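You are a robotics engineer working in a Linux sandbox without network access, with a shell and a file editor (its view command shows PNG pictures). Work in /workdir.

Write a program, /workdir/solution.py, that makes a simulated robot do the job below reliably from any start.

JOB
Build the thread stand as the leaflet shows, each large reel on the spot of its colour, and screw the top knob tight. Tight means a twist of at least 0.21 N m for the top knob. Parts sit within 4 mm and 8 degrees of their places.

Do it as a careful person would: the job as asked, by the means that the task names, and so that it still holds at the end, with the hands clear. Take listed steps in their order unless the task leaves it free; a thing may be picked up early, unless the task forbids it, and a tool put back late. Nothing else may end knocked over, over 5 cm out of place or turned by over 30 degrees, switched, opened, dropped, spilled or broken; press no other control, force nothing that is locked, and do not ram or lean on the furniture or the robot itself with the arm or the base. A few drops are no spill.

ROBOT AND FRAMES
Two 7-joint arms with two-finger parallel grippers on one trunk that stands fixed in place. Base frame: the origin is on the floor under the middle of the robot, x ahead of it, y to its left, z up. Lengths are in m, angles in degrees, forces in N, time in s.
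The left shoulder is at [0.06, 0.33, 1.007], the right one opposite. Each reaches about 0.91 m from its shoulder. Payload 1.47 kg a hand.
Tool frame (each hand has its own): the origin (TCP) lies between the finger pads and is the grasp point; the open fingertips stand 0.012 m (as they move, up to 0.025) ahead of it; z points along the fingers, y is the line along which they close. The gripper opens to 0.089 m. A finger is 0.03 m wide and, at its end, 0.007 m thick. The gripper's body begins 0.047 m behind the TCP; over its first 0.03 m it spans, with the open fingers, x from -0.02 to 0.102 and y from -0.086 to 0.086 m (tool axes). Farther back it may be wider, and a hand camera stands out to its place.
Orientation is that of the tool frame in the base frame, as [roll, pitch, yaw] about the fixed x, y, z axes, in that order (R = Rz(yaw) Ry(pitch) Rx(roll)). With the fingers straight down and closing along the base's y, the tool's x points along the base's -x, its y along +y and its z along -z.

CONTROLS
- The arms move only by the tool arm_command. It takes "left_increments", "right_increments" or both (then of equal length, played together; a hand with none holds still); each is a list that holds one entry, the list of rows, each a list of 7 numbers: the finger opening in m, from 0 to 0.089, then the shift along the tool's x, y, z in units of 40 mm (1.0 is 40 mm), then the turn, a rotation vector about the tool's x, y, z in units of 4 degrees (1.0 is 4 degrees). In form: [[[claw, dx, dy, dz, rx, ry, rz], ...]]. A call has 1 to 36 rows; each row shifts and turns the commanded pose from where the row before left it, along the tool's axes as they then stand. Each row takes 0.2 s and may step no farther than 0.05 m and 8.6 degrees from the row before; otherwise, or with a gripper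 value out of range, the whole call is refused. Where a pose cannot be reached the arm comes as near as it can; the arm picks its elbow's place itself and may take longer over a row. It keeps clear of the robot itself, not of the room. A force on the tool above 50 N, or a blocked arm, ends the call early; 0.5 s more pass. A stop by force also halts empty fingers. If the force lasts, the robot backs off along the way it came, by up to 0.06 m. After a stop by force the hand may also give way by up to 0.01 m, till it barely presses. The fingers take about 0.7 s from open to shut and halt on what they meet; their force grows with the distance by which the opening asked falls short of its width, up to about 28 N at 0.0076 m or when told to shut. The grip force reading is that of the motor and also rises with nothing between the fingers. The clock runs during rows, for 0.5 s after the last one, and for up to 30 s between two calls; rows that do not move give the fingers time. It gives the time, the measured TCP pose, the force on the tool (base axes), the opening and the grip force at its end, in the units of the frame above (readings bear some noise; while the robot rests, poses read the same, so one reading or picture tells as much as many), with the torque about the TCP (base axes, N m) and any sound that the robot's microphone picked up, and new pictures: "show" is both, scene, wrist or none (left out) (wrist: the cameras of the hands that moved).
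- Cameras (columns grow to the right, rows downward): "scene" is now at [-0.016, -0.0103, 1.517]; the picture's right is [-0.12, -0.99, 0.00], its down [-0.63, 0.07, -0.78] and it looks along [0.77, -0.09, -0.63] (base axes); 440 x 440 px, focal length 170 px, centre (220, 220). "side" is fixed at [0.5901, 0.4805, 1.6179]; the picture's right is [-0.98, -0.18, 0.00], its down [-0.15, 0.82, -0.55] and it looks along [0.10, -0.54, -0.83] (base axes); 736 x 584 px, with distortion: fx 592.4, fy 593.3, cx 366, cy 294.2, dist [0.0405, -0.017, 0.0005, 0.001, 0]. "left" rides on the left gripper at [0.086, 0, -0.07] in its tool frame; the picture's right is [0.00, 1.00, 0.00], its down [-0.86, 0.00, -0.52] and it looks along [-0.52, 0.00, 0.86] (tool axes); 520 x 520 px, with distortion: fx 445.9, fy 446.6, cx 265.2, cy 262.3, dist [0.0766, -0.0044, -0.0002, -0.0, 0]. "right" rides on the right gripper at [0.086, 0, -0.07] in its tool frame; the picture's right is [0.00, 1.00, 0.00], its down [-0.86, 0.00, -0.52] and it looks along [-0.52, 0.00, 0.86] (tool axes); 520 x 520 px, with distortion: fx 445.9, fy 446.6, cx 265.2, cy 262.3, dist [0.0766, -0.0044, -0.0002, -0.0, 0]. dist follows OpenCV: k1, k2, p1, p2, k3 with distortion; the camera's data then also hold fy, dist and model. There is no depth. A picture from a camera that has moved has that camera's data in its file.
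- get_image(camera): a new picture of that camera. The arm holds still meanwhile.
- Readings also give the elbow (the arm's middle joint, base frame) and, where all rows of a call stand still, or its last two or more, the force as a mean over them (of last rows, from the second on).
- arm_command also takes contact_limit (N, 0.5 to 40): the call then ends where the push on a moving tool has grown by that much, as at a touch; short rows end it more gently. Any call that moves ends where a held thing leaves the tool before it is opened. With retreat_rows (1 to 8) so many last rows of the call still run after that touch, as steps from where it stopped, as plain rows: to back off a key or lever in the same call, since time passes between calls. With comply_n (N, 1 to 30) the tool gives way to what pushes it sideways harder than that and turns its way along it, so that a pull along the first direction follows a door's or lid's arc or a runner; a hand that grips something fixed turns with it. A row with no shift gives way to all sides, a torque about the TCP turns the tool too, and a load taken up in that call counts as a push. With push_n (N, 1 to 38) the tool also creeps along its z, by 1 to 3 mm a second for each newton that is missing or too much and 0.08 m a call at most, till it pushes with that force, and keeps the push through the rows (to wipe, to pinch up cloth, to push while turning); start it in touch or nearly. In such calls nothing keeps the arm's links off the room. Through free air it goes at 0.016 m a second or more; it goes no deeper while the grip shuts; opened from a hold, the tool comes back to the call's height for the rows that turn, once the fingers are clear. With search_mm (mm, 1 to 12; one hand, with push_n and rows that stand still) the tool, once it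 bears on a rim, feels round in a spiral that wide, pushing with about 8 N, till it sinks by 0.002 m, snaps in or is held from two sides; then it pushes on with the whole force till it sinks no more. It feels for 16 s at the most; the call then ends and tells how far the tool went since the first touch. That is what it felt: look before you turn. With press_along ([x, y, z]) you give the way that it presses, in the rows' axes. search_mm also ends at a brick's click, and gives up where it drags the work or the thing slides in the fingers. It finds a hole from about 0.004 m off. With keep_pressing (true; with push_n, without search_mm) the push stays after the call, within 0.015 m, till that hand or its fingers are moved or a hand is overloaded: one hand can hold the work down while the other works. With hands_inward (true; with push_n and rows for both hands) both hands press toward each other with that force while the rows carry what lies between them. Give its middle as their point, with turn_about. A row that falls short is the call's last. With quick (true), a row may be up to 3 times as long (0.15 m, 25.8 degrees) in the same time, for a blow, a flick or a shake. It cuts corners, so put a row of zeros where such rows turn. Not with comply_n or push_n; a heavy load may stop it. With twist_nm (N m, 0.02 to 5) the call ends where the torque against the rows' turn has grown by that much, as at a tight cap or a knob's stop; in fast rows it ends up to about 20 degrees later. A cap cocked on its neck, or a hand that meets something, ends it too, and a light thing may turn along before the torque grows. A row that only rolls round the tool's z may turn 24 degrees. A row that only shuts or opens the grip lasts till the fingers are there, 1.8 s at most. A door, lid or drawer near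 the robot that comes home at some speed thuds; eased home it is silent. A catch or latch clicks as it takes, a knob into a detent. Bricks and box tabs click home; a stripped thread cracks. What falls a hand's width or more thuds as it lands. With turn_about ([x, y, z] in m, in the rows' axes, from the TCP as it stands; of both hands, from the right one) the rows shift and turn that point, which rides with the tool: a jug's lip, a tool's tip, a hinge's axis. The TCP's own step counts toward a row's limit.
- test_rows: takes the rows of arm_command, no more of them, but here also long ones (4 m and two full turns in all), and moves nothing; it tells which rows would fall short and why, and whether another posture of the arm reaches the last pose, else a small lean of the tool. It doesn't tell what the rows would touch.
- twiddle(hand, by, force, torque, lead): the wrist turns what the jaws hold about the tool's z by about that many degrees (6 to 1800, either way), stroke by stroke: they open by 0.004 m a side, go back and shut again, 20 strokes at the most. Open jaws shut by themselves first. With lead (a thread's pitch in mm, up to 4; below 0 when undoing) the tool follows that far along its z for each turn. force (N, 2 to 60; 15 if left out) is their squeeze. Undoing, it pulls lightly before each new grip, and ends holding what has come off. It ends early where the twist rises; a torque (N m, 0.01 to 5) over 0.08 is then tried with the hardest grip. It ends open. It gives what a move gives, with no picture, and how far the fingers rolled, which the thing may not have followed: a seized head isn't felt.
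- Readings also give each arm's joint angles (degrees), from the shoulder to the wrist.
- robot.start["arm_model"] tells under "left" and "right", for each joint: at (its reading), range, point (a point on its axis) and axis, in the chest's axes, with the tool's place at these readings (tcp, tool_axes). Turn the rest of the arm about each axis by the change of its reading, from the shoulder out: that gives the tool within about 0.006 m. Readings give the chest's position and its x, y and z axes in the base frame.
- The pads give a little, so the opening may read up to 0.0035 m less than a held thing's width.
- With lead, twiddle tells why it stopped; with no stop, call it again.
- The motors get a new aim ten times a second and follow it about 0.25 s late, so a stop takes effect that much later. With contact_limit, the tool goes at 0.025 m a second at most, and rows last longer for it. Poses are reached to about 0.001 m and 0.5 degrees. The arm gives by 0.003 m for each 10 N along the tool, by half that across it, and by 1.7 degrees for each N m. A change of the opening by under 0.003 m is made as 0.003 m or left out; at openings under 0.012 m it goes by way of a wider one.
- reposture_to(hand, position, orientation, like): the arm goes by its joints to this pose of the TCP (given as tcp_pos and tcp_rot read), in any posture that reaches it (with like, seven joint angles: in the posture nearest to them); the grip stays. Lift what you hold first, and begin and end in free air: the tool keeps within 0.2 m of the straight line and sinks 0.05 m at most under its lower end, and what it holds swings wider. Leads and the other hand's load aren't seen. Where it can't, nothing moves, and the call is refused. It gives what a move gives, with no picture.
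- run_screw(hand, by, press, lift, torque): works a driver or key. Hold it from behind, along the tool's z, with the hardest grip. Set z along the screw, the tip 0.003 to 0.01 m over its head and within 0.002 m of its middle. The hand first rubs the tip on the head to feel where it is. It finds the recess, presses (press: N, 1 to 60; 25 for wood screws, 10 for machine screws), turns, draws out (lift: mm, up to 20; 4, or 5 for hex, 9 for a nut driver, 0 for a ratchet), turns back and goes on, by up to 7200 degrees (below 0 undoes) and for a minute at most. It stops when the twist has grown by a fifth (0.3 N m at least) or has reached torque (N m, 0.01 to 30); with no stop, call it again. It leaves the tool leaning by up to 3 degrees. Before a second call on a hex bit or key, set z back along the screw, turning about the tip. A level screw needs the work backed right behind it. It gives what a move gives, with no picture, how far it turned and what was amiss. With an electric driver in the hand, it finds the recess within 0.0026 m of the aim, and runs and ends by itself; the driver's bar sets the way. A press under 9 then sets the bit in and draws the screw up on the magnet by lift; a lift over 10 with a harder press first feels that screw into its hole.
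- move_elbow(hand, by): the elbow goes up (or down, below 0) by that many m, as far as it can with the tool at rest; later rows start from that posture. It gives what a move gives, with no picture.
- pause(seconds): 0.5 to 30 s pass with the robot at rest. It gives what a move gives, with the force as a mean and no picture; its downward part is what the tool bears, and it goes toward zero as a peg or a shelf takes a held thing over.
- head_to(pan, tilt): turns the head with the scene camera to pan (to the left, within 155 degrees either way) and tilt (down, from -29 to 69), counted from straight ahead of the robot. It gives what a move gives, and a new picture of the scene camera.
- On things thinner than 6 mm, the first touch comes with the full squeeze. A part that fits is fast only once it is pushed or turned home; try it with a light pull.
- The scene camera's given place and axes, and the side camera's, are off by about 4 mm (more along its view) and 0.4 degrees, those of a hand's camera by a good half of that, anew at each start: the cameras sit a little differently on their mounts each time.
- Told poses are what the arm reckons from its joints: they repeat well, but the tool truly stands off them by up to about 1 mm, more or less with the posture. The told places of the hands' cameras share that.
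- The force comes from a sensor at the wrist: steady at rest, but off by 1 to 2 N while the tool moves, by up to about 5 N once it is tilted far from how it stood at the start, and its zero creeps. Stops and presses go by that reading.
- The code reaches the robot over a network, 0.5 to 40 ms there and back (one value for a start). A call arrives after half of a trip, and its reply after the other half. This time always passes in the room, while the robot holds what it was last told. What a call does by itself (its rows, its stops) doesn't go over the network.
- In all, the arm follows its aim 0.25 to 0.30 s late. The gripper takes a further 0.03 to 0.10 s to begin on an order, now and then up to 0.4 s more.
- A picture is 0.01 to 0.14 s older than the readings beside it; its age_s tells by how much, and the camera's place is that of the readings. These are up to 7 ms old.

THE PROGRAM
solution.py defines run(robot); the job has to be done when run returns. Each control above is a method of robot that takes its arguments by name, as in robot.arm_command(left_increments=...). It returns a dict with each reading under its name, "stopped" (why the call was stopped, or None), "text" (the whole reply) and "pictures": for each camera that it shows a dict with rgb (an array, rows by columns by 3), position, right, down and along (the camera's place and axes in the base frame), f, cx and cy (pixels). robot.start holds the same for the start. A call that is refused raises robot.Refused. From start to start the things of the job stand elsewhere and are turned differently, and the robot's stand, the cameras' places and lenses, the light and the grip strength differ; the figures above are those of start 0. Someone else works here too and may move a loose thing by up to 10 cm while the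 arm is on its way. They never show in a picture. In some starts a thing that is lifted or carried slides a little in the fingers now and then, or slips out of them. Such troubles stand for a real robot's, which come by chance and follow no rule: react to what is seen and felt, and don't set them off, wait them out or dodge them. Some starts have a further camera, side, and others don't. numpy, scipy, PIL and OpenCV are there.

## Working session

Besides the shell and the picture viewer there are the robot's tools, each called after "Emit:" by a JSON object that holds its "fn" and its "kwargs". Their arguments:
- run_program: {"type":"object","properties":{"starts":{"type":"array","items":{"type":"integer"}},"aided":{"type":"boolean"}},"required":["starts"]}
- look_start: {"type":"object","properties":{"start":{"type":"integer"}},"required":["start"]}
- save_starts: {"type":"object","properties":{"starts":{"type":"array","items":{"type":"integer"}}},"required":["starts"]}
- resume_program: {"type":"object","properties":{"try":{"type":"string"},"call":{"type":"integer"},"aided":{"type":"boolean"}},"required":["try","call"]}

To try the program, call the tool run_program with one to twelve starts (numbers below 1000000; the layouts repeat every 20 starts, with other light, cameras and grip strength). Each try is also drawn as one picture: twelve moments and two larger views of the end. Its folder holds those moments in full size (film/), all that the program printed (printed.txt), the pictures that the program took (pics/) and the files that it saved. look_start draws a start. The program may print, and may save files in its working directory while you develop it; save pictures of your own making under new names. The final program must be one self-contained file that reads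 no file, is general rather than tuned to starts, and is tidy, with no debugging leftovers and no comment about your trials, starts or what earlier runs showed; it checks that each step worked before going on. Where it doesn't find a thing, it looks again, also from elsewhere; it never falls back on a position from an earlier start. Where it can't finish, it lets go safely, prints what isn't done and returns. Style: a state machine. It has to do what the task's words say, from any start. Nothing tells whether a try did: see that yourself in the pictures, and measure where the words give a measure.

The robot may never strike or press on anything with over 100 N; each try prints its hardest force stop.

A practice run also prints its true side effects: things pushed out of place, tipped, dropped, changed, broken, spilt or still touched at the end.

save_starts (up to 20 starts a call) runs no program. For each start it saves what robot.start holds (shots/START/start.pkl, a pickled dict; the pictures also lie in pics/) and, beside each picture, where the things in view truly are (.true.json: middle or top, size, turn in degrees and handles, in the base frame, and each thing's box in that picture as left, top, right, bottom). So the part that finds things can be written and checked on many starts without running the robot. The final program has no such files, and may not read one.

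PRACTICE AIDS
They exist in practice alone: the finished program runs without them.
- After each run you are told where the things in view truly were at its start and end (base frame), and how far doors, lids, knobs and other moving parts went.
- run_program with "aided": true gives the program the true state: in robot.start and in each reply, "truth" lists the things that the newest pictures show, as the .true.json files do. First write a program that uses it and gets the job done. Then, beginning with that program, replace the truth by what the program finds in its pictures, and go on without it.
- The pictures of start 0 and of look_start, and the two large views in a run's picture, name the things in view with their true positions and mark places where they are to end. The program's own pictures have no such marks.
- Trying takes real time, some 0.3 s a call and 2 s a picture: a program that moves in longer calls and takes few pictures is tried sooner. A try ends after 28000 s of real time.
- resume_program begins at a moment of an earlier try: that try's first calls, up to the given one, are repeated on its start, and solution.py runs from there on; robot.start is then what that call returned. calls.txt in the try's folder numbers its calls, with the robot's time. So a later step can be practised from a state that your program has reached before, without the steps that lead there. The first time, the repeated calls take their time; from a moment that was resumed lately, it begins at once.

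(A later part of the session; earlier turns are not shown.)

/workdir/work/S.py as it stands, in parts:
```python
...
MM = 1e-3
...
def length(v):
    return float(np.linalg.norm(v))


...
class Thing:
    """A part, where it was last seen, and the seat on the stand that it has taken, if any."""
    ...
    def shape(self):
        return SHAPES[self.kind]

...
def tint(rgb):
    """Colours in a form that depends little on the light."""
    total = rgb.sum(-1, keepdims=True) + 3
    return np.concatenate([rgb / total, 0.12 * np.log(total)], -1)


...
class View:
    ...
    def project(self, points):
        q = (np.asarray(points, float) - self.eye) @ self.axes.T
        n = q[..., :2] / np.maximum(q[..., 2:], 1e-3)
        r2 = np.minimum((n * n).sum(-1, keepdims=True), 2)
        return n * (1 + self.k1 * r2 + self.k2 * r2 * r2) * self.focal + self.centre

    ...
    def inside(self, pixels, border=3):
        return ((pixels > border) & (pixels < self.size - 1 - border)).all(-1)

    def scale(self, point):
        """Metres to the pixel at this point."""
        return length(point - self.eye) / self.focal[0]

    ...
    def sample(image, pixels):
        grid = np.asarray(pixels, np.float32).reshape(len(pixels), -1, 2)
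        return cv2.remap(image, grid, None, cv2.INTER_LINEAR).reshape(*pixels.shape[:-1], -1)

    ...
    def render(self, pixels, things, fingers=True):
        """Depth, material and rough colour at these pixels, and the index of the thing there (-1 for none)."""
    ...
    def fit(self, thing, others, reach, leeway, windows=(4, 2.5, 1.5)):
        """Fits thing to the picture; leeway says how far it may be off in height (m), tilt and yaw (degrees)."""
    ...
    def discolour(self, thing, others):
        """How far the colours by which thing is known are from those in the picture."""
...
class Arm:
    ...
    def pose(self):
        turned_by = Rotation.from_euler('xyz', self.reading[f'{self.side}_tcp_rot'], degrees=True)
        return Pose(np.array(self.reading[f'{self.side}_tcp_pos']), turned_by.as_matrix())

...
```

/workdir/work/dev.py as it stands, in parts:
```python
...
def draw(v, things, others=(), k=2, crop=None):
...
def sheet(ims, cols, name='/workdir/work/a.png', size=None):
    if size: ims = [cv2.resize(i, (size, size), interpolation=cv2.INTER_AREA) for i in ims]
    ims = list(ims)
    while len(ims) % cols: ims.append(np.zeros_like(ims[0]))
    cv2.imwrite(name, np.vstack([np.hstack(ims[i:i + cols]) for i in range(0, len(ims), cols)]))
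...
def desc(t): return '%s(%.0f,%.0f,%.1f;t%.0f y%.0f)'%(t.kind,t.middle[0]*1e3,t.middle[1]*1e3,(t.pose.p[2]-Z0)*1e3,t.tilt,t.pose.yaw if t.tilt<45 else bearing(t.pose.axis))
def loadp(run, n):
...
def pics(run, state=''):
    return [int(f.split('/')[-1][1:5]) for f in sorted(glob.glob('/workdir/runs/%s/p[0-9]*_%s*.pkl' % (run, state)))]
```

```bash
cd /workdir && cat src/c_arms.py; cat work/dev.py; cat work/t34.py; cat work/t36.py; cat work/t38.py; cat work/t40.py
```

```text
# ---------------------------------------------------------------- the arms
# A stance of a hand is (x, y, z, heading, tilt): the fingers close level and point tilt degrees out from
# straight down toward the heading, with the camera on that side.

WIDE_OPEN = 89 * MM
CAMERA_PLACE, CAMERA_TILT = np.array([86, 0, -70]) * MM, 31
SHOULDER, FULL_STRETCH = np.array([0.06, 0.33, 0]), 0.640


class Setback(Exception):
    """A step that did not work and can be tried again."""


class Slip(Setback):
    """A part has left the fingers."""


class OutOfReach(Setback):
    """A stance that the arm cannot take after all."""


def tool_axes(stances):
    heading, tilt = np.radians(stances[..., 3]), np.radians(stances[..., 4:])
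    ahead = np.stack([np.cos(heading), np.sin(heading), 0 * heading], -1)
    return np.stack([ahead * np.cos(tilt) + UP * np.sin(tilt), np.cross(ahead, UP),
                     ahead * np.sin(tilt) - UP * np.cos(tilt)], -1)


def tool_pose(stance):
    return Pose(stance[:3], tool_axes(stance))


def raised(stance, by):
    return stance + np.multiply.outer(by, (0, 0, 1, 0, 0))


def hand_balls(gap):
    """Balls (x, y, z, radius) in the tool's frame that together hold the hand, its camera and the wrist."""
    tip, half = fingertip(gap) / MM, gap / 2 / MM
    side = [(x, half + 3.5, tip - 3.5, 4) for x in (-11.5, 0, 11.5)]
    side += [(x, half + 7, tip - back, 7.5) for x in (-8, 8) for back in (17, 28, 38)]
    side += [(0, half + 20, tip - 50, 12), (0, half + 32, tip - 62, 12), (0, min(half + 40, 76), tip - 76, 12)]
    side += [(x, y, -60, 14) for x in (-8, 8) for y in (10, 30)]
    side += [(0, 50, -85, 15), (0, 25, -78, 29), (0, 15, -105, 37), (0, 15, -135, 37), (-51, 8, -92, 12), (-51, 8, -113, 12)]
    middle = [(91, 0, -83, 21), (70, 0, -102, 16), (50, 0, -114, 16)] + [(0, 0, z, 42) for z in range(-170, -290, -35)]
    return np.r_[side, np.array(side) * (1, -1, 1, 1), middle] * MM


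class Linkage:
    """An arm's joints.  Rows turn them by the least steps that serve, which can wind them up to their stops."""

    def __init__(self, model, chest):
        self.points, self.axes = np.add(model['point'], chest), unit(model['axis'])
        self.home, self.ranges = np.array(model['at']), np.array(model['range'])
        self.tool = Pose(np.add(model['tcp'], chest), np.transpose(model['tool_axes']))

    def toward(self, joints, goal):
        """The joint angles after one step toward this pose of the tool."""
        links = [Pose(np.zeros(3))]
        turns = Rotation.from_rotvec(self.axes * (joints - self.home)[:, None], degrees=True).as_matrix()
        for point, R in zip(self.points, turns):
            links.append(links[-1] @ Pose(point - R @ point, R))
        tool = links[-1] @ self.tool
        axes = [link.R @ axis for link, axis in zip(links, self.axes)]
        levers = [tool.p - link.carry(point) for link, point in zip(links, self.points)]
        jacobian = np.c_[np.cross(axes, levers), axes]
        off = np.r_[goal.p - tool.p, Rotation.from_matrix(goal.R @ tool.R.T).as_rotvec()]
        step = np.degrees(jacobian @ np.linalg.solve(jacobian.T @ jacobian + 1e-6 * np.eye(6), off))
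        return joints + step * min(1, 20 / (np.abs(step).max() + 1e-9))

    def solve(self, joints, stance):
        """The joint angles, near these, that give this stance."""
        for _ in range(10):
            joints = self.toward(joints, tool_pose(stance))
        return joints

    def strain(self, joints, path):
        """A cost for how fast, how far and how near to their stops the joints turn along these stances."""
        joints = self.solve(joints, path[0])
        course = [joints]
        for a, b in zip(path, path[1:]):
            count = int(max(length((b - a)[:3]) / (15 * MM), length((b - a)[3:]) / 4)) + 1
            for stance in np.linspace(a, b, count + 1)[1:]:
                course.append(self.toward(course[-1], tool_pose(stance)))
        room = np.minimum(course - self.ranges[:, 0], self.ranges[:, 1] - course).min()
        fastest, farthest = np.abs(np.diff(course, axis=0)).max(), np.abs(course - joints)[:, [2, 4]].max()
        return (fastest / 10) ** 2 + (farthest / 80) ** 2 + (max(35 - room, 0) / 8) ** 2


class Arm:
    """One arm: it keeps track of the commanded pose, of what the fingers hold, and of stances that have failed."""

    def __init__(self, robot, side):
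        self.robot, self.side, self.reading = robot, side, robot.start
        self.outward = 1 if side == 'left' else -1
        self.shoulder = self.reading['chest position'] + SHOULDER * (1, self.outward, 1)
        self.linkage = Linkage(self.reading['arm_model'][side], self.reading['chest position'])
        self.rest = np.array([0.45, 0.45 * self.outward, 1.1, 0, CAMERA_TILT])
        self.opening, self.mount_errors, self.failed = WIDE_OPEN, [], []
        self.held = self.grip = None
        self.aim, self.stance = self.pose, np.zeros(5)

    @property
    def pose(self):
        turned_by = Rotation.from_euler('xyz', self.reading[f'{self.side}_tcp_rot'], degrees=True)
        return Pose(np.array(self.reading[f'{self.side}_tcp_pos']), turned_by.as_matrix())

    @property
    def gap(self):
        return self.reading[f'{self.side}_finger_gap']

    @property
    def joints(self):
        return np.array(self.reading[f'{self.side}_joint angles'])

    @property
    def twist(self):
        """The torque with which the hand turns clockwise, seen from above."""
        return self.reading[f'{self.side}_ft_torque'][2]

    @property
    def has_slipped(self):
        return self.gap < 0.6 * self.held.shape.grip

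    @property
    def resting(self):
        return length(self.stance[:3] - self.rest[:3]) < 0.03

    def stance_of(self, pose):
        heading = self.stance[3] + wrap(bearing(pose.R[:, 1]) + 90 - self.stance[3])
        return np.r_[pose.p, heading, bearing((-pose.R[2, 2], pose.R[2, 0]))]

    def wrist(self, stances):
        """The middle of the wrist, turned as near to the shoulder as it can be."""
        along = tool_axes(stances)[..., 2]
        behind = stances[..., :3] - 0.247 * along
        inward = self.shoulder - behind
        return behind + 0.076 * unit(inward - (inward * along).sum(-1, keepdims=True) * along)

    def stretch(self, stances):
        return np.linalg.norm(self.wrist(stances) - self.shoulder, axis=-1)

    def upright(self, stance):
        """Joint angles that have the arm in the upright plane toward this stance."""
        return np.array([-self.outward * bearing(self.wrist(stance) - self.shoulder), 15, 0, 100, 0, 40, 0])

    def take_note(self, reply, aim=None):
        """Keeps a reply; without an aim, the commanded pose is the measured one."""
        self.reading = reply
        self.aim = aim or self.pose
        self.stance = self.stance_of(self.aim)
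        if self.held:
            self.held.pose = self.pose @ self.grip
            if self.has_slipped:
                raise Slip(f'the {self.held.kind} slipped out of the {self.side} hand')

    def command(self, poses, **options):
        """Plays one row for each pose; returns why the call was stopped, if it was."""
        steps = [a.inverse() @ b for a, b in zip([self.aim, *poses], poses)]
        rows = [[float(n) for n in (self.opening, *step.p / 0.04, *Rotation.from_matrix(step.R).as_rotvec(degrees=True) / 4)]
                for step in steps]
        increments = {f'{self.side}_increments': [rows]}
        if not options and (len(poses) > 6 or length(poses[-1].p - self.aim.p) > 0.03):
            if 'fall short' in self.robot.test_rows(**increments)['text']:
                raise OutOfReach(f'the {self.side} arm cannot go that way')
        reply = self.robot.arm_command(**increments, **options)
        self.take_note(reply, None if reply['stopped'] or options.keys() - {'contact_limit'} else poses[-1])
        return reply['stopped']

    def follow(self, path, step=30 * MM, **options):
        """Goes through these stances, with a halt at each sharp corner; returns why it stopped early, if it did."""
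        poses, course = [], None
        for a, b in zip([self.stance, *path], path):
            if length((b - a)[:3]) > 4 * MM:
                poses += [tool_pose(a)] * 2 * (course is not None and angle_between(course, (b - a)[:3]) > 50)
                course = (b - a)[:3]
            count = int(max(length((b - a)[:3]) / step, length((b - a)[3:]) / 7.5) + 0.999) or 1
            poses += [tool_pose(stance) for stance in np.linspace(a, b, count + 1)[1:]]
        rows = 36 if abs(path[-1][3] - self.stance[3]) < 160 else 20    # less than half a turn in one call
        for first in range(0, len(poses), rows):
            stopped = self.command(poses[first:first + rows], **options)
            if stopped:
                return stopped
        return None

    def move(self, path, step=30 * MM):
        """Goes through these stances in free air, and makes sure that it has arrived."""
        for _ in range(2):
            if self.follow([*path, path[-1]], step):
                raise Setback(f'the {self.side} hand met something on its way')
            if length(self.pose.p - self.aim.p) < 2.5 * MM and angle_between(self.pose.axis, self.aim.axis) < 1.2:
                return
            self.take_note(self.reading)
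            path = path[-1:]
        raise OutOfReach(f'the {self.side} hand did not arrive')

    def nudge(self, stance, within):
        """Makes the measured stance this one, nearby."""
        for _ in range(2):
            off = stance - self.stance_of(self.pose)
            if length(off[:2]) < within and abs(off[2]) < 1.5 * MM and length(off[3:]) < 0.4:
                return
            self.move([self.stance + off], 10 * MM)

    def draw_back(self):
        """Goes a little way up and toward the shoulder, unless it touches something."""
        self.follow([self.stance + 20 * MM * np.r_[unit((self.shoulder - self.stance[:3])[:2]), 1, 0, 0]], contact_limit=4)

    def descend(self, by, force=4):
        """Goes straight down, in one call, until it touches something; returns whether it did."""
        return self.follow([raised(self.stance, -by)], max(5 * MM, by / 35), contact_limit=force)

    def feel_in(self, radius, force):
        """Presses down and feels round in a spiral until what it holds sinks."""
        down = [float(n) for n in -self.aim.R[2]]
        self.command([self.aim] * 2, push_n=force, search_mm=radius / MM, press_along=down)

    def roll(self, by, step, **options):
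        """Turns clockwise about the line of the fingers; returns why it stopped early, if it did."""
        turns = np.arange(step, by + step / 2, step)
        return self.command([self.aim @ Pose(np.zeros(3), turn('z', angle)) for angle in turns], **options)

    def twiddle(self, by, lead, torque):
        """Screws down what lies between the fingers, stroke by stroke; returns why it stopped early, if it did."""
        reply = self.robot.twiddle(hand=self.side, by=by, lead=lead / MM, torque=torque)
        self.take_note(reply)
        self.opening = self.gap
        return reply['stopped']

    def set_fingers(self, opening):
        self.opening = min(opening, WIDE_OPEN)
        self.command([self.aim] * 2)

    def hold(self, thing):
        self.held, self.grip = thing, self.pose.inverse() @ thing.pose

    def let_go(self, play=12 * MM):
        self.held = None
        self.set_fingers(self.gap + play)

    def reposture(self, stance):
        """Goes by the joints to this stance, with the arm in an upright plane; rows alone let the elbow wander."""
        angles = Rotation.from_matrix(tool_axes(stance)).as_euler('xyz', degrees=True)
        reply = self.robot.reposture_to(hand=self.side, position=stance[:3].tolist(), orientation=angles.tolist(),
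                                        like=self.linkage.solve(self.upright(stance), stance).tolist())
        self.stance = stance
        self.take_note(reply)
        if reply['stopped']:
            raise Setback(f'the {self.side} hand met something on its way')

    def look(self):
        """A new view.  The first few with the fingers wide open also tell how the camera sits on its mount."""
        picture = self.robot.get_image(camera=self.side)['pictures'][self.side]
        if self.gap > WIDE_OPEN - 0.6 * MM and len(self.mount_errors) < 3:
            error = View(picture, self.pose, self.gap, np.zeros(3)).mount_error()
            self.mount_errors += [] if error is None else [error]
        return View(picture, self.pose, self.gap, np.median(self.mount_errors or [np.zeros(3)], axis=0))
import sys, glob, pickle, time, types
src = ''.join(open(f).read() for f in sorted(glob.glob('/workdir/src/*.py')))
open('/workdir/work/S.py', 'w').write(src)
sys.path.insert(0, '/workdir/work')
from S import *
def loadv(f):
    d = pickle.load(open(f, 'rb')); r = d['read']; P = d['pic']
    h = min(('left', 'right'), key=lambda h: length(np.array(r[h + '_tcp_pos']) - P['position']))
    v = View(P, Pose(np.array(r[h + '_tcp_pos']), Rotation.from_euler('xyz', r[h + '_tcp_rot'], degrees=True).as_matrix()), r[h + '_finger_gap'], np.array(d.get('mount', np.zeros(3))))
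    v.rgb = P['rgb']
    return v
Z0 = 0.7487
def truth():
    L = [('red', .625, .205), ('yellow', .71, .13), ('green', .625, .13), ('blue', .71, .28), ('black', .71, .205), ('column', .765, -.37), ('tier', .73, -.255), ('cushion', .685, -.385), ('knob', .625, .28), ('base', .8, -.05)] + [('small', .605, -.205 - .06 * i) for i in range(4)]
    return [Thing(k, Pose(np.array([x, y, Z0]))) for k, x, y in L]
def draw(v, things, others=(), k=2, crop=None):
    rgb = getattr(v, 'rgb', None); rgb = v.image.astype(np.uint8) if rgb is None else rgb
    im = cv2.resize(np.ascontiguousarray(rgb[:, :, ::-1]), None, fx=k, fy=k, interpolation=cv2.INTER_CUBIC)
    for t in things:
        e, _ = v.edges(t, [o for o in list(things) + list(others) if o is not t], 4)
        if not len(e.points): continue
        off, st = v.offsets(e, t.pose, 1.5)
        for p, o, s in zip(v.project(t.pose.carry(e.points)), off, st):
            cv2.circle(im, tuple(np.round(((p + .5) * k - .5) * 16).astype(int)), 16, (0, 255, 0) if s > 3 and abs(o) < 1.1 else (255, 0, 255), -1, cv2.LINE_AA, 4)
    if crop is not None:
        c, r = crop; c = np.clip(np.round(c * k).astype(int), r * k, 520 * k - r * k); im = im[c[1] - r * k:c[1] + r * k, c[0] - r * k:c[0] + r * k]
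    return im
def sheet(ims, cols, name='/workdir/work/a.png', size=None):
    if size: ims = [cv2.resize(i, (size, size), interpolation=cv2.INTER_AREA) for i in ims]
    ims = list(ims)
    while len(ims) % cols: ims.append(np.zeros_like(ims[0]))
    cv2.imwrite(name, np.vstack([np.hstack(ims[i:i + cols]) for i in range(0, len(ims), cols)]))
def calib(v,key):
    c=pickle.load(open('/workdir/work/cams.pkl','rb'))[key]
    v.eye=v.eye+v.axes.T@c[:3]; v.axes=Rotation.from_rotvec(c[3:]).as_matrix().T@v.axes; return v
def mounted(f,fc):
    m=loadv(fc).mount_error(); v=loadv(f); v.eye=v.eye+v.tool.R@m; return v
def desc(t): return '%s(%.0f,%.0f,%.1f;t%.0f y%.0f)'%(t.kind,t.middle[0]*1e3,t.middle[1]*1e3,(t.pose.p[2]-Z0)*1e3,t.tilt,t.pose.yaw if t.tilt<45 else bearing(t.pose.axis))
def loadp(run, n):
    f = glob.glob('/workdir/runs/%s/p%04d_*.pkl' % (run, n))[0] if not run.startswith('/') else glob.glob('%s/p%04d_*.pkl' % (run, n))[0]
    d = pickle.load(open(f, 'rb')); r = d['read']; P = d['pic']; h = d['side']; P['rgb'] = cv2.imdecode(P['png'], 1)
    v = View(P, Pose(np.array(r[h + '_tcp_pos']), Rotation.from_euler('xyz', r[h + '_tcp_rot'], degrees=True).as_matrix()), r[h + '_finger_gap'], d['mount'])
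    v.rgb = P['rgb']; v.state = d['state']; v.mount = d['mount']; v.side = h; v.gap = r[h + '_finger_gap']; v.n = n
    seats = {s.name: s for step in LEAFLET for s in step}
    v.things = [Thing(k, Pose(p, R), seats.get(s)) for k, p, R, s, held in d['things']]
    v.held = next((t for t, q in zip(v.things, d['things']) if q[4]), None)
    return v
def pics(run, state=''):
    return [int(f.split('/')[-1][1:5]) for f in sorted(glob.glob('/workdir/runs/%s/p[0-9]*_%s*.pkl' % (run, state)))]
import sys; sys.path.insert(0,'/workdir/work')
from dev import *
ims=[]
for a in sys.argv[1:]:
    run,n=a.split(':'); v=loadp(run,int(n)); sc=Scene(); sc.level=[t for t in v.things if t.kind=='base'][0].pose.p[2]; sc.add(v.things)
    sc.track_stand(v); sc.track_loose(v); k=len(sc.things); w=time.process_time(); miss=sc.missing
    log=[]; pr=Finder.prove
    def prove(self,g,l):
        r=pr(self,g,l)
        if r[0]: log.append((round(r[0]),desc(r[1])))
        return r
    Finder.prove=prove
    sc.discover(v,[Finder.LYING, Finder.UPRIGHT + Finder.INVERTED,Finder.LEANING]); Finder.prove=pr
    print(a,miss,[desc(t) for t in sc.things[k:]],'%.0fs'%(time.process_time()-w),sorted(log)[::-1][:5],flush=True)
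    ims.append(draw(v,sc.things[k:],sc.things[:k]))
sheet(ims,3,size=520)
import sys; sys.path.insert(0,'/workdir/work')
from dev import *
ims=[]
for a in sys.argv[2:]:
    run,n=a.split(':'); v=loadp(run,int(n)); sc=Scene(); sc.level=[t for t in v.things if t.kind=='base'][0].pose.p[2]; sc.add(v.things)
    sc.track_stand(v); sc.track_loose(v); 
    for _ in range(2): sc.discover(v,[Finder.LYING, Finder.UPRIGHT + Finder.INVERTED,Finder.LEANING][:2]) if sc.missing else None
    k=len(sc.things); w=time.process_time(); miss=sc.missing
    log=[]; pr=Finder.prove; ms=Scene.missing
    def prove(self,g,l):
        r=pr(self,g,l)
        if r[0]: log.append((round(r[0]),desc(r[1])))
        return r
    Finder.prove=prove; Scene.missing=property(lambda s:['red','yellow','green','blue','black','small','column','tier','cushion','knob'])
    sc.discover(v,[Finder.LYING, Finder.UPRIGHT + Finder.INVERTED,Finder.LEANING]); Finder.prove=pr; Scene.missing=ms
    ev={d:e for e,d in log}
    print(a,miss,[(ev[desc(t)],desc(t)) for t in sc.things[k:]],'%.0fs'%(time.process_time()-w),flush=True)
    ims.append(draw(v,sc.things[k:],sc.things[:k]))
sheet(ims,4,name='/workdir/work/%s.png'%sys.argv[1],size=400)
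"""discover in a saved view, then plan: t38.py run:n ..."""
import sys; sys.path.insert(0,'/workdir/work')
from dev import *
st=pickle.load(open(sorted(glob.glob('/workdir/shots/*/start.pkl'))[0],'rb'))
class R: start=st
for a in sys.argv[1:]:
    run,n=a.split(':'); v=loadp(run,int(n)); sc=Scene(); sc.level=[t for t in v.things if t.kind=='base'][0].pose.p[2]; sc.add(v.things)
    sc.widen_board(np.array([(.571,-.477),(.571,.379),(.91,.379),(.91,-.477)]))
    sc.track_stand(v); sc.track_loose(v); k=len(sc.things)
    sc.discover(v,[Finder.LYING, Finder.UPRIGHT + Finder.INVERTED,Finder.LEANING])
    P=Planner(sc,[Arm(R,'left'),Arm(R,'right')]); w=time.time()
    m=P.seating_move(sc.open_seats()[0])
    t=sc.things[-1]
    print(a,desc(t),'graspable',np.isfinite(P.holds(t,t)[0]).sum(),m and (m.arm.side,desc(m.thing),m.pitch,m.side,desc(m.goal),np.round(m.stance,3)),'%.0fs'%(time.time()-w),flush=True)
"""loose things known at each picture: t40.py run from to"""
import sys; sys.path.insert(0,'/workdir/work')
from dev import *
run=sys.argv[1]; last=None
for n in pics(run):
    if int(sys.argv[2])<=n<=int(sys.argv[3]):
        v=loadp(run,n); odd=[desc(t) for t in v.things if not t.seat and t.kind!='base' and (t.tilt>5 or abs(t.pose.p[2]-Z0)>.004)]
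        c=v.on_plane(v.centre,Z0); k=len(v.things)
        print(n,v.state[:4],'(%.2f,%.2f)'%tuple(c[:2]),k,odd if odd!=last else '"'); last=odd
```

```bash
cd /workdir && python3 work/t40.py 012_start118 150 900 2>&1 | cut -c1-220 | head -80; ls runs | wc -l; df -h . | tail -1
```

```text
161 surv (0.81,-0.12) 13 []
168 exam (0.87,-0.12) 14 ['column(860,-128,21.6;t100 y-127)']
175 surv (0.60,-0.21) 6 []
182 surv (0.60,-0.20) 10 "
189 surv (0.60,-0.21) 10 "
196 surv (0.60,-0.21) 10 "
203 surv (0.86,-0.13) 10 "
210 surv (0.73,-0.26) 11 ['small(957,-166,10.6;t70 y2)']
217 surv (0.69,-0.39) 12 "
225 exam (0.96,-0.17) 14 ['small(957,-166,10.6;t70 y2)', 'column(521,-425,4.0;t90 y-90)']
232 exam (0.52,-0.43) 14 ['small(951,-167,12.7;t68 y1)', 'column(521,-425,4.0;t90 y-90)']
239 surv (0.52,-0.43) 13 ['small(951,-167,12.7;t68 y1)']
246 exam (0.96,-0.17) 14 ['small(951,-167,12.7;t68 y1)', 'knob(610,-384,8.0;t18 y-179)', 'column(491,-502,9.2;t89 y0)']
253 exam (0.50,-0.50) 14 ['small(950,-168,11.9;t62 y3)', 'knob(610,-384,8.0;t18 y-179)', 'column(491,-502,9.2;t89 y0)']
260 surv (0.49,-0.50) 13 ['small(950,-168,11.9;t62 y3)', 'knob(610,-384,8.0;t18 y-179)']
264 surv (0.60,-0.40) 13 ['small(950,-168,11.9;t62 y3)', 'knob(611,-381,8.0;t18 y-179)']
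266 surv (0.45,-0.25) 13 ['small(950,-168,11.9;t62 y3)', 'knob(605,-385,8.0;t18 y-179)']
268 surv (0.80,-0.45) 12 ['small(950,-168,11.9;t62 y3)']
270 surv (0.70,-0.25) 12 "
272 surv (0.60,-0.13) 12 "
274 surv (0.88,-0.17) 12 "
276 surv (0.75,-0.00) 12 ['small(882,-106,1.6;t88 y142)']
280 surv (0.60,0.13) 11 []
282 surv (0.45,0.25) 13 ['column(498,102,12.1;t98 y-0)']
284 surv (0.88,0.17) 12 []
286 surv (0.70,0.25) 12 "
288 surv (0.60,0.40) 12 "
290 surv (0.80,0.45) 13 ['small(579,374,3.8;t91 y90)']
295 surv (0.50,0.10) 13 "
299 surv (0.60,0.13) 13 "
301 surv (0.45,0.25) 13 "
303 surv (0.70,0.25) 12 []
306 surv (0.60,-0.13) 12 "
308 surv (0.75,-0.00) 12 "
311 surv (0.60,0.40) 13 ['column(859,-129,15.6;t91 y-128)']
317 exam (0.87,-0.12) 14 ['column(859,-129,15.6;t91 y-128)', 'small(579,373,4.1;t92 y90)']
324 exam (0.58,0.37) 14 ['column(861,-129,13.9;t90 y-129)', 'small(579,373,4.1;t92 y90)']
332 surv (0.58,0.37) 13 ['column(861,-129,13.9;t90 y-129)']
336 surv (0.60,0.40) 13 "
338 surv (0.70,0.25) 13 "
340 surv (0.45,0.25) 13 "
342 surv (0.80,0.45) 13 "
348 exam (0.87,-0.12) 14 ['column(861,-129,13.9;t90 y-129)', 'small(649,405,8.5;t81 y-90)']
356 exam (0.65,0.41) 14 ['column(861,-129,13.2;t91 y-129)', 'small(649,405,8.5;t81 y-90)']
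363 surv (0.65,0.41) 13 ['column(861,-129,13.2;t91 y-129)']
367 surv (0.60,0.40) 13 "
369 surv (0.80,0.45) 13 "
371 surv (0.70,0.25) 13 "
377 exam (0.87,-0.13) 14 ['column(861,-129,13.2;t91 y-129)', 'small(934,175,6.6;t97 y89)']
386 appr (0.88,-0.11) 14 ['column(860,-129,13.2;t91 y-129)', 'small(934,175,6.6;t97 y89)']
394 alig (0.97,-0.31) 14 ['column(849,-242,11.1;t0 y-30)', 'small(934,175,6.6;t97 y89)']
397 alig (0.96,-0.31) 14 ['column(850,-242,10.7;t1 y-30)', 'small(934,175,6.6;t97 y89)']
402 rele (1.08,-0.37) 14 ['small(934,175,6.9;t97 y89)']
410 appr (0.92,-0.24) 14 "
416 alig (0.78,-0.05) 14 ['column(673,-77,205.6;t0 y-15)', 'small(934,175,6.9;t97 y89)']
422 rele (0.75,-0.06) 14 ['column(673,-75,23.4;t0 y-15)', 'small(934,175,7.2;t97 y89)']
430 appr (0.79,-0.26) 14 ['small(934,175,7.2;t97 y89)']
435 alig (0.77,-0.08) 14 ['tier(672,-74,206.9;t0 y-1)', 'small(934,175,7.2;t97 y89)']
450 surv (0.67,-0.08) 13 ['small(934,175,7.2;t97 y89)']
458 appr (0.75,-0.05) 14 ['small(934,175,7.2;t97 y89)', 'tier(673,-76,99.6;t0 y-1)']
466 appr (0.62,-0.20) 14 ['small(934,175,7.2;t97 y89)']
471 alig (0.71,-0.08) 14 ['small(720,-77,165.2;t0 y0)', 'small(934,175,7.2;t97 y89)']
487 surv (0.72,-0.08) 13 ['small(934,175,7.2;t97 y89)']
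495 appr (0.72,-0.08) 14 ['small(934,175,7.2;t97 y89)', 'small(720,-77,112.7;t1 y0)']
502 appr (0.62,-0.27) 14 ['small(934,175,7.2;t97 y89)']
508 alig (0.67,-0.13) 14 ['small(672,-123,166.5;t0 y75)', 'small(934,175,7.2;t97 y89)']
514 rele (0.67,-0.12) 14 ['small(672,-122,113.8;t0 y75)', 'small(934,175,7.5;t97 y89)']
523 appr (0.64,-0.36) 14 ['small(934,175,7.5;t97 y89)']
531 alig (0.74,-0.09) 14 ['small(673,-27,165.9;t0 y-0)', 'small(934,175,7.5;t97 y89)']
537 rele (0.73,-0.09) 14 ['small(673,-27,113.9;t0 y-0)', 'small(934,175,7.7;t97 y89)']
545 surv (0.93,0.17) 11 []
554 surv (0.69,-0.39) 12 ['small(950,136,5.9;t75 y3)']
69
/dev/vda        252G  4.3G   77G   6% /
```

```bash
cd /workdir && cat work/sh.py; cat work/devwrap.py; cat build.sh; python3 work/t40.py 012_start113 0 900 2>&1 | cut -c1-200 | tail -40
```

```text
# sh.py cols size run:n[:d] ...   (d = draw the believed things)
import sys; sys.path.insert(0,'/workdir/work')
from dev import *
ims=[]
for a in sys.argv[3:]:
    p=a.split(':'); v=loadp(p[0],int(p[1])); im=draw(v,v.things if len(p)>2 else [])
    cv2.putText(im,a+' '+v.state,(10,40),0,1.2,(0,255,255),2); ims.append(im)
sheet(ims,int(sys.argv[1]),size=int(sys.argv[2]))


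# ================= DEV WRAPPER =================
import pickle, time, traceback, os
SAVE = True
LIMIT = 1400


def desc(t):
    return '%s(%.1f,%.1f,%.1f;t%.1f y%.0f)' % (t.kind, t.pose.p[0] * 1e3, t.pose.p[1] * 1e3, t.pose.p[2] * 1e3, t.tilt, t.pose.yaw if t.tilt < 45 else bearing(t.pose.axis))


class Logged:
    def __init__(self, robot):
        self._r, self.start, self.Refused = robot, robot.start, robot.Refused
        self.f = open('log.txt', 'w'); self.n = 0; self.t = robot.start['t']; self.job = None; self.state = ''; self.cpu = time.process_time()

    def log(self, *a):
        print(*a, file=self.f, flush=True)

    def __getattr__(self, name):
        fn = getattr(self._r, name)

        def call(**k):
            cpu = time.process_time() - self.cpu
            if self.t > LIMIT:
                raise RuntimeError('dev abort')
            w = time.time()
            try:
                r = fn(**k)
            except self.Refused as e:
                self.log('   REFUSED', name, str(e)[:300]); raise
            finally:
                self.cpu = time.process_time()
            self.n += 1
            w = time.time() - w
            if name == 'get_image':
                side = k['camera']
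                self.log('   #%d pic %s cpu%.1f' % (self.n, side, cpu))
                if SAVE and self.job:
                    arm = [a for a in self.job.arms if a.side == side][0]
                    pic = dict(r['pictures'][side]); pic['png'] = cv2.imencode('.png', np.asarray(pic.pop('rgb')))[1]
                    pickle.dump({'pic': pic, 'read': {a: b for a, b in arm.reading.items() if a != 'pictures' and a != 'arm_model'},
                                 'side': side, 'mount': np.median(arm.mount_errors or [np.zeros(3)], axis=0), 'state': self.state,
                                 'things': [(t.kind, t.pose.p, t.pose.R, t.seat and t.seat.name, t is arm.held) for t in self.job.scene.things]},
                                open('p%04d_%s.pkl' % (self.n, self.state), 'wb'))
            elif name == 'test_rows':
                if 'fall short' in r['text']:
                    self.log('   #%d test_rows: %s' % (self.n, r['text'][:400]))
            else:
                side = k.get('hand') or ('left' if 'left_increments' in k else 'right')
                rows = k.get(side + '_increments', [[]])[0]
                opts = {a: b for a, b in k.items() if 'increments' not in a and a not in ('hand', 'press_along', 'position', 'orientation', 'like')}
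                self.t = r['t']
                f = lambda key, m=1, d=0: ','.join('%.*f' % (d, x * m) for x in r[side + '_' + key])
                self.log('   #%d t%.0f cpu%.1f w%.0f %s %s n%d %s -> p(%s) r(%s) gap%.1f F(%s) T(%s) J(%s) %s' % (
                    self.n, r['t'], cpu, w, name[:7], side[0], len(rows), opts or '', f('tcp_pos', 1e3, 1), f('tcp_rot', 1, 1), r[side + '_finger_gap'] * 1e3,
                    f('ft_force', 1, 1), f('ft_torque', 1, 2), f('joint angles'), 'STOP ' + r['stopped'] if r['stopped'] else ''))
                extra = [l for l in r['text'].split('\n') if not l.startswith(('t:', 'left_', 'right_', 'chest', 'head', 'stopped')) and l.strip()]
                if extra:
                    self.log('      | ' + ' | '.join(extra)[:500])
            return r
        return call


def instrument(robot, job):
    robot.job = job
    for name in [n for n in STATES if hasattr(job, n)]:
        def wrapped(fn=getattr(job, name), name=name):
            m = job.move
            robot.state = name
            robot.log('== %s t%.0f %s' % (name, robot.t, '' if not m else '%s %s pitch%.0f -> %s %s' % (m.arm.side, desc(m.thing), m.pitch, m.goal.seat.name if m.goal.seat else '', desc(m.goal))))
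            try:
                return fn()
            except Setback as e:
                robot.log('   SETBACK', e); raise
        setattr(job, name, wrapped)
    plain = View.fit

    def fit(self, thing, others, reach, leeway, windows=(4, 2.5, 1.5)):
        r = plain(self, thing, others, reach, leeway, windows)
        if len(windows) == 3 and robot.state not in ('survey', 'find_base') and (thing.kind in ('base', 'stud') or job.move and thing.kind == job.move.thing.kind or r.score < 0.55 or thing.seat):
            robot.log('      fit %s -> %s s%.2f n%d v%.2f' % (desc(thing), desc(Thing('', r.pose)), r.score, r.support, r.in_view))
        return r
    View.fit = fit


STATES = ('prepare find_base find_stand survey examine choose approach grasp draw carry align lower screw release recover inspect finish '
          'rethink shift start_thread tighten test_knob push_home seat_knob regrip').split()


def run(robot):
    robot = Logged(robot)
    job = Job(robot)
    instrument(robot, job)
    try:
        (globals().get('dev_run') or Job.run)(job)
    except Exception:
        robot.log(traceback.format_exc()); print(traceback.format_exc()[-900:])
    robot.log('END t%.0f' % robot.t, [desc(t) for t in job.scene.things])
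    print('END t%.0f calls %d' % (robot.t, robot.n))
#!/bin/bash
# build.sh        -> final solution.py
# build.sh dev    -> solution.py with the logging wrapper (work/devwrap.py) appended
cd /workdir
cat src/*.py > solution.py
if [ -n "$1" ]; then cat work/devwrap.py >> solution.py; fi
if [ -n "$2" ]; then cat "$2" >> solution.py; fi
python3 -m py_compile solution.py && wc -l solution.py
221 surv (0.60,-0.21) 10 "
228 surv (0.76,-0.37) 10 "
235 surv (0.73,-0.26) 13 "
242 surv (0.68,-0.39) 13 "
250 surv (0.62,0.28) 13 "
257 exam (0.94,0.10) 14 "
264 surv (0.94,0.10) 13 []
271 exam (0.95,0.13) 14 ['black(939,136,17.3;t94 y-180)']
278 surv (0.94,0.14) 13 []
282 surv (0.88,0.17) 13 "
287 surv (0.93,0.16) 5 "
295 surv (0.60,-0.38) 5 "
302 surv (0.60,-0.38) 7 ['small(580,-468,19.2;t82 y180)']
309 surv (0.60,-0.38) 7 "
316 surv (0.60,-0.38) 7 "
323 surv (0.76,-0.37) 7 "
330 surv (0.73,-0.25) 10 ['small(580,-468,19.2;t82 y180)', 'small(591,-385,-4.6;t29 y-12)', 'small(895,-463,11.6;t70 y-90)', 'small(590,-321,-4.3;t34 y-8)']
337 surv (0.68,-0.38) 10 "
345 surv (0.62,0.28) 10 ['small(591,-385,-4.6;t29 y-12)', 'small(895,-463,11.6;t70 y-90)', 'small(590,-321,-4.3;t34 y-8)', 'column(777,-369,-2.1;t18 y179)']
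349 surv (0.88,0.17) 10 "
351 surv (0.75,0.00) 10 "
353 surv (0.70,0.25) 10 "
355 surv (0.80,0.45) 11 ['small(591,-385,-4.6;t29 y-12)', 'small(895,-463,11.6;t70 y-90)', 'small(590,-321,-4.3;t34 y-8)', 'column(777,-369,-2.1;t18 y179)', 'small(925,175,15.8;t96 y90)']
358 surv (0.88,-0.17) 11 "
361 surv (0.60,0.13) 11 "
363 surv (0.60,0.40) 11 "
366 surv (0.60,-0.13) 12 ['small(591,-385,-4.6;t29 y-12)', 'small(895,-463,11.6;t70 y-90)', 'small(590,-321,-4.3;t34 y-8)', 'column(777,-369,-2.1;t18 y179)', 'small(925,175,15.8;t96 y90)', 'black(583,
368 surv (0.70,-0.25) 12 "
371 surv (0.45,0.25) 11 ['small(591,-385,-4.6;t29 y-12)', 'small(590,-321,-4.3;t34 y-8)', 'column(777,-369,-2.1;t18 y179)', 'small(925,175,15.8;t96 y90)', 'black(583,364,18.0;t91 y90)']
374 surv (0.80,-0.45) 10 ['small(591,-385,-4.6;t29 y-12)', 'small(590,-321,-4.3;t34 y-8)', 'column(777,-369,-2.1;t18 y179)', 'small(925,175,15.8;t96 y90)']
376 surv (0.45,-0.25) 10 ['small(592,-383,-4.6;t29 y-12)', 'small(590,-319,-4.3;t34 y-8)', 'small(925,175,15.8;t96 y90)', 'small(775,-502,4.6;t94 y90)']
378 surv (0.60,-0.40) 8 ['small(925,175,15.8;t96 y90)', 'small(775,-502,4.6;t94 y90)']
384 surv (0.58,0.36) 7 ['small(925,175,15.8;t96 y90)']
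392 surv (0.77,-0.50) 11 ['small(925,175,15.8;t96 y90)', 'small(578,371,10.3;t86 y90)', 'small(519,297,16.8;t98 y-1)', 'small(519,434,16.1;t97 y-0)']
399 surv (0.77,-0.50) 12 "
406 surv (0.77,-0.50) 12 "
414 surv (0.78,-0.37) 12 "
421 surv (0.68,-0.38) 13 "
429 surv (0.62,0.28) 13 "
433 surv (0.60,0.40) 12 ['small(925,175,15.8;t96 y90)', 'small(519,434,16.1;t97 y-0)', 'small(581,364,16.8;t79 y-180)']
```

```bash
cd /workdir && cat > work/t41.py <<'EOF'
"""crops of odd things: t41.py run:n ...  (things known at the picture after n are drawn in picture n)"""
import sys; sys.path.insert(0,'/workdir/work')
from dev import *
ims=[]
for a in sys.argv[1:]:
    run,n=a.split(':'); n=int(n); ns=pics(run); v=loadp(run,n); w=loadp(run,ns[ns.index(n)+1])
    odd=[t for t in w.things if not t.seat and t.kind!='base' and t.tilt>5 and v.inside(v.project(t.middle))]
    for t in odd:
        others=[o for o in w.things if o is not t]
        f=v.fit(t,others,0,(3*MM,4,10))
        im=draw(v,[t],others,crop=(v.project(t.middle),90)); im=cv2.resize(im,(360,360))
        cv2.putText(im,a[4:]+' '+desc(t),(2,14),0,.42,(0,255,255),1)
        cv2.putText(im,'s%.2f l%.2f n%d d%.2f'%(f.score,f.least,f.support,v.discolour(t,others)),(2,32),0,.5,(0,255,255),1)
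        ims.append(im)
sheet(ims,4)
EOF
python3 work/t41.py 012_start118:161 012_start118:203 012_start118:217 012_start118:225 012_start118:239 012_start118:274 012_start118:280 012_start118:288 012_start118:371 012_start118:545
```

```text
(no output)
```

View /workdir/work/a.png

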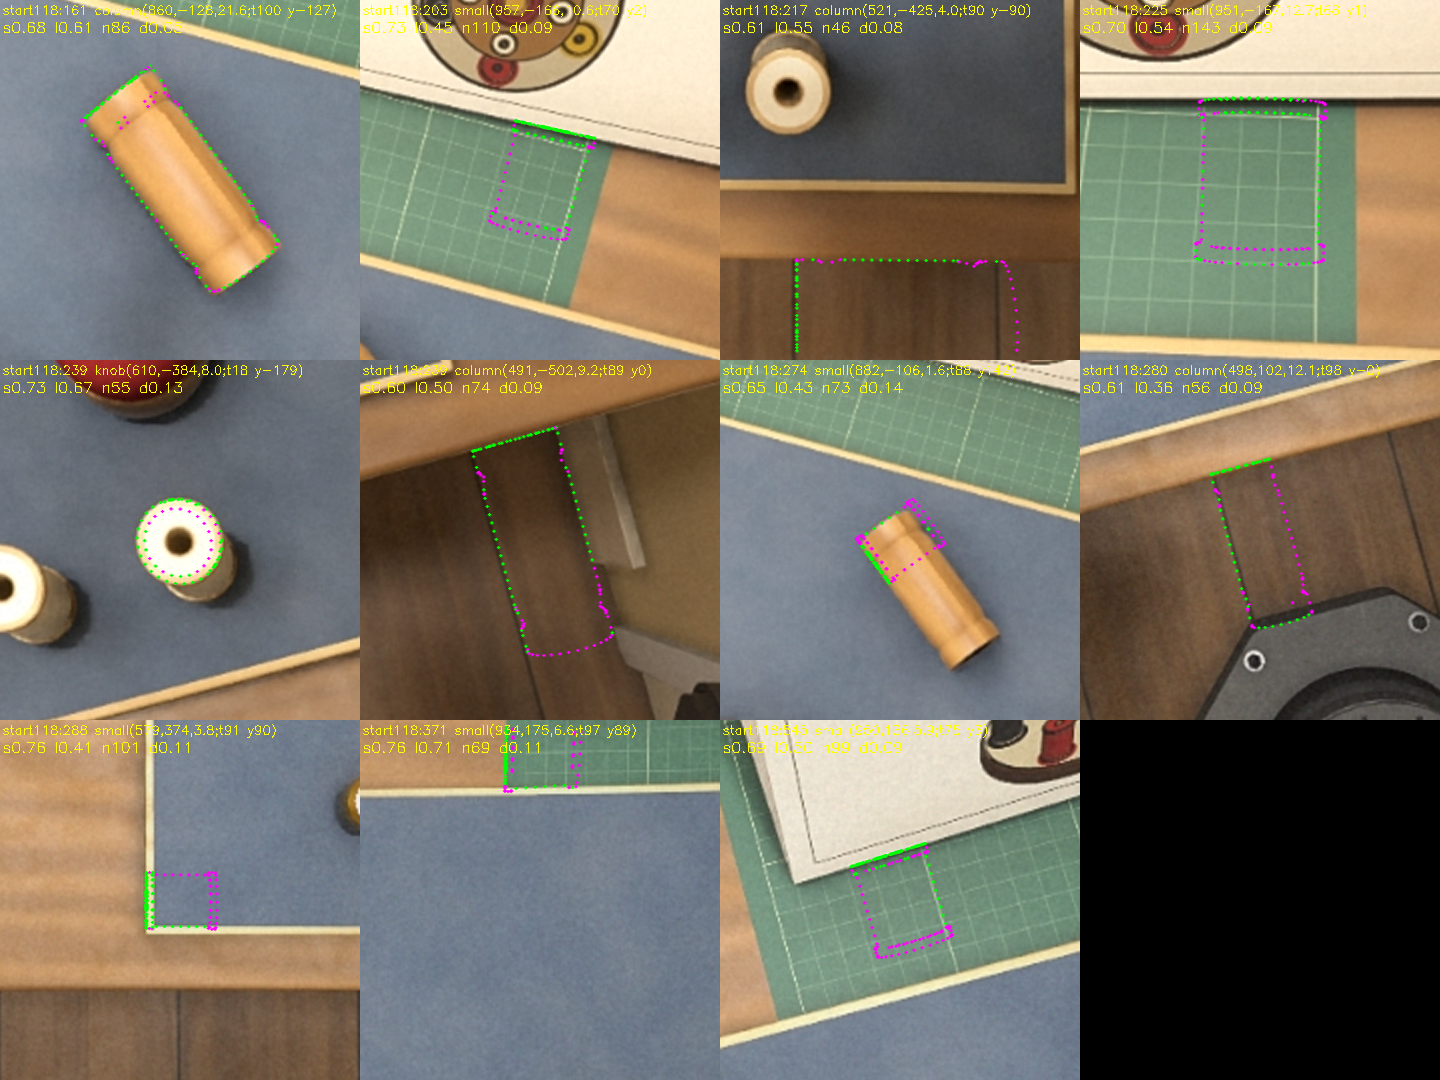

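```bash
cd /workdir && cat > work/t42.py <<'EOF'
"""all odd things in survey/examine pictures: features"""
import sys; sys.path.insert(0,'/workdir/work')
from dev import *
import os
def blend(v,t,others):
    steps = np.linspace(-1.25, 1.25, 40) * t.shape.bound / v.scale(t.middle)
    pixels = v.project(t.middle) + np.stack(np.meshgrid(steps, steps), -1).reshape(-1, 2)
    _, material, colour, owner = v.render(pixels, [t, *others])
    ins=v.inside(pixels); own=(owner==0).reshape(40,40).astype(np.uint8)
    ring=(cv2.dilate(own,np.ones((7,7)))>cv2.dilate(own,np.ones((3,3)))).ravel()&ins&(owner<0)
    seen=tint(v.sample(v.image,pixels)); tell=(owner==0)&ins&np.isin(material,t.shape.tell)
    if tell.sum()<5 or ring.sum()<5: return [0,0,0]
    d=np.linalg.norm(seen[ring]-np.median(seen[tell],axis=0),axis=1)
    return [np.percentile(d,25),np.percentile(d,35),np.median(d)]
rows=[];ims=[]
for run in sorted(os.listdir('runs')):
    ns=pics(run)
    if not ns: continue
    seen=[]
    ex=pics(run,'examine')
    if not ex: continue
    for i,n in enumerate(ns[:-1]):
        if n not in pics(run,'survey') and n not in ex: continue
        v=loadp(run,n); w=loadp(run,ns[i+1])
        if n in ex:
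            c=[t for t in v.things if t.tilt>20 and not t.seat]
            odd=[min(c,key=lambda t:length(v.project(t.middle)-v.centre))] if c else []; w=v
        else:
            odd=[t for t in w.things if not t.seat and t.kind!='base' and t.tilt>8 and v.inside(v.project(t.middle)) and not any(o.kind==t.kind and length(o.middle-t.middle)<.01 for o in v.things)]
        for t in odd:
            others=[o for o in w.things if o is not t]
            f=v.fit(t,others,10*MM,(3*MM,8,10)) if n in ex else v.fit(t,others,0,(3*MM,4,10))
            t=Thing(t.kind,f.pose); b=blend(v,t,others)
            im=draw(v,[t],others,crop=(v.project(t.middle),110)); im=cv2.resize(im,(200,200),interpolation=cv2.INTER_AREA)
            cv2.putText(im,'%d %s %s'%(len(ims),t.kind,'E' if n in ex else ''),(2,14),0,.5,(0,255,255),1)
            cv2.putText(im,'s%.2f d%.2f b%.3f'%(f.score,v.discolour(t,others),b[1]),(2,32),0,.45,(0,255,255),1)
            rows.append((len(ims),run,n,n in ex,t.kind,t.pose.p,t.pose.R,f.score,f.least,v.discolour(t,others),b)); ims.append(im)
pickle.dump((rows,ims),open('work/odd.pkl','wb')); print(len(ims))
for k in range(0,len(ims),48): sheet(ims[k:k+48],8,name='/workdir/work/odd%d.png'%(k//48))
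EOF
time python3 work/t42.py
```

```text
139
real	0m16.929s
user	0m15.656s
sys	0m0.917s
```

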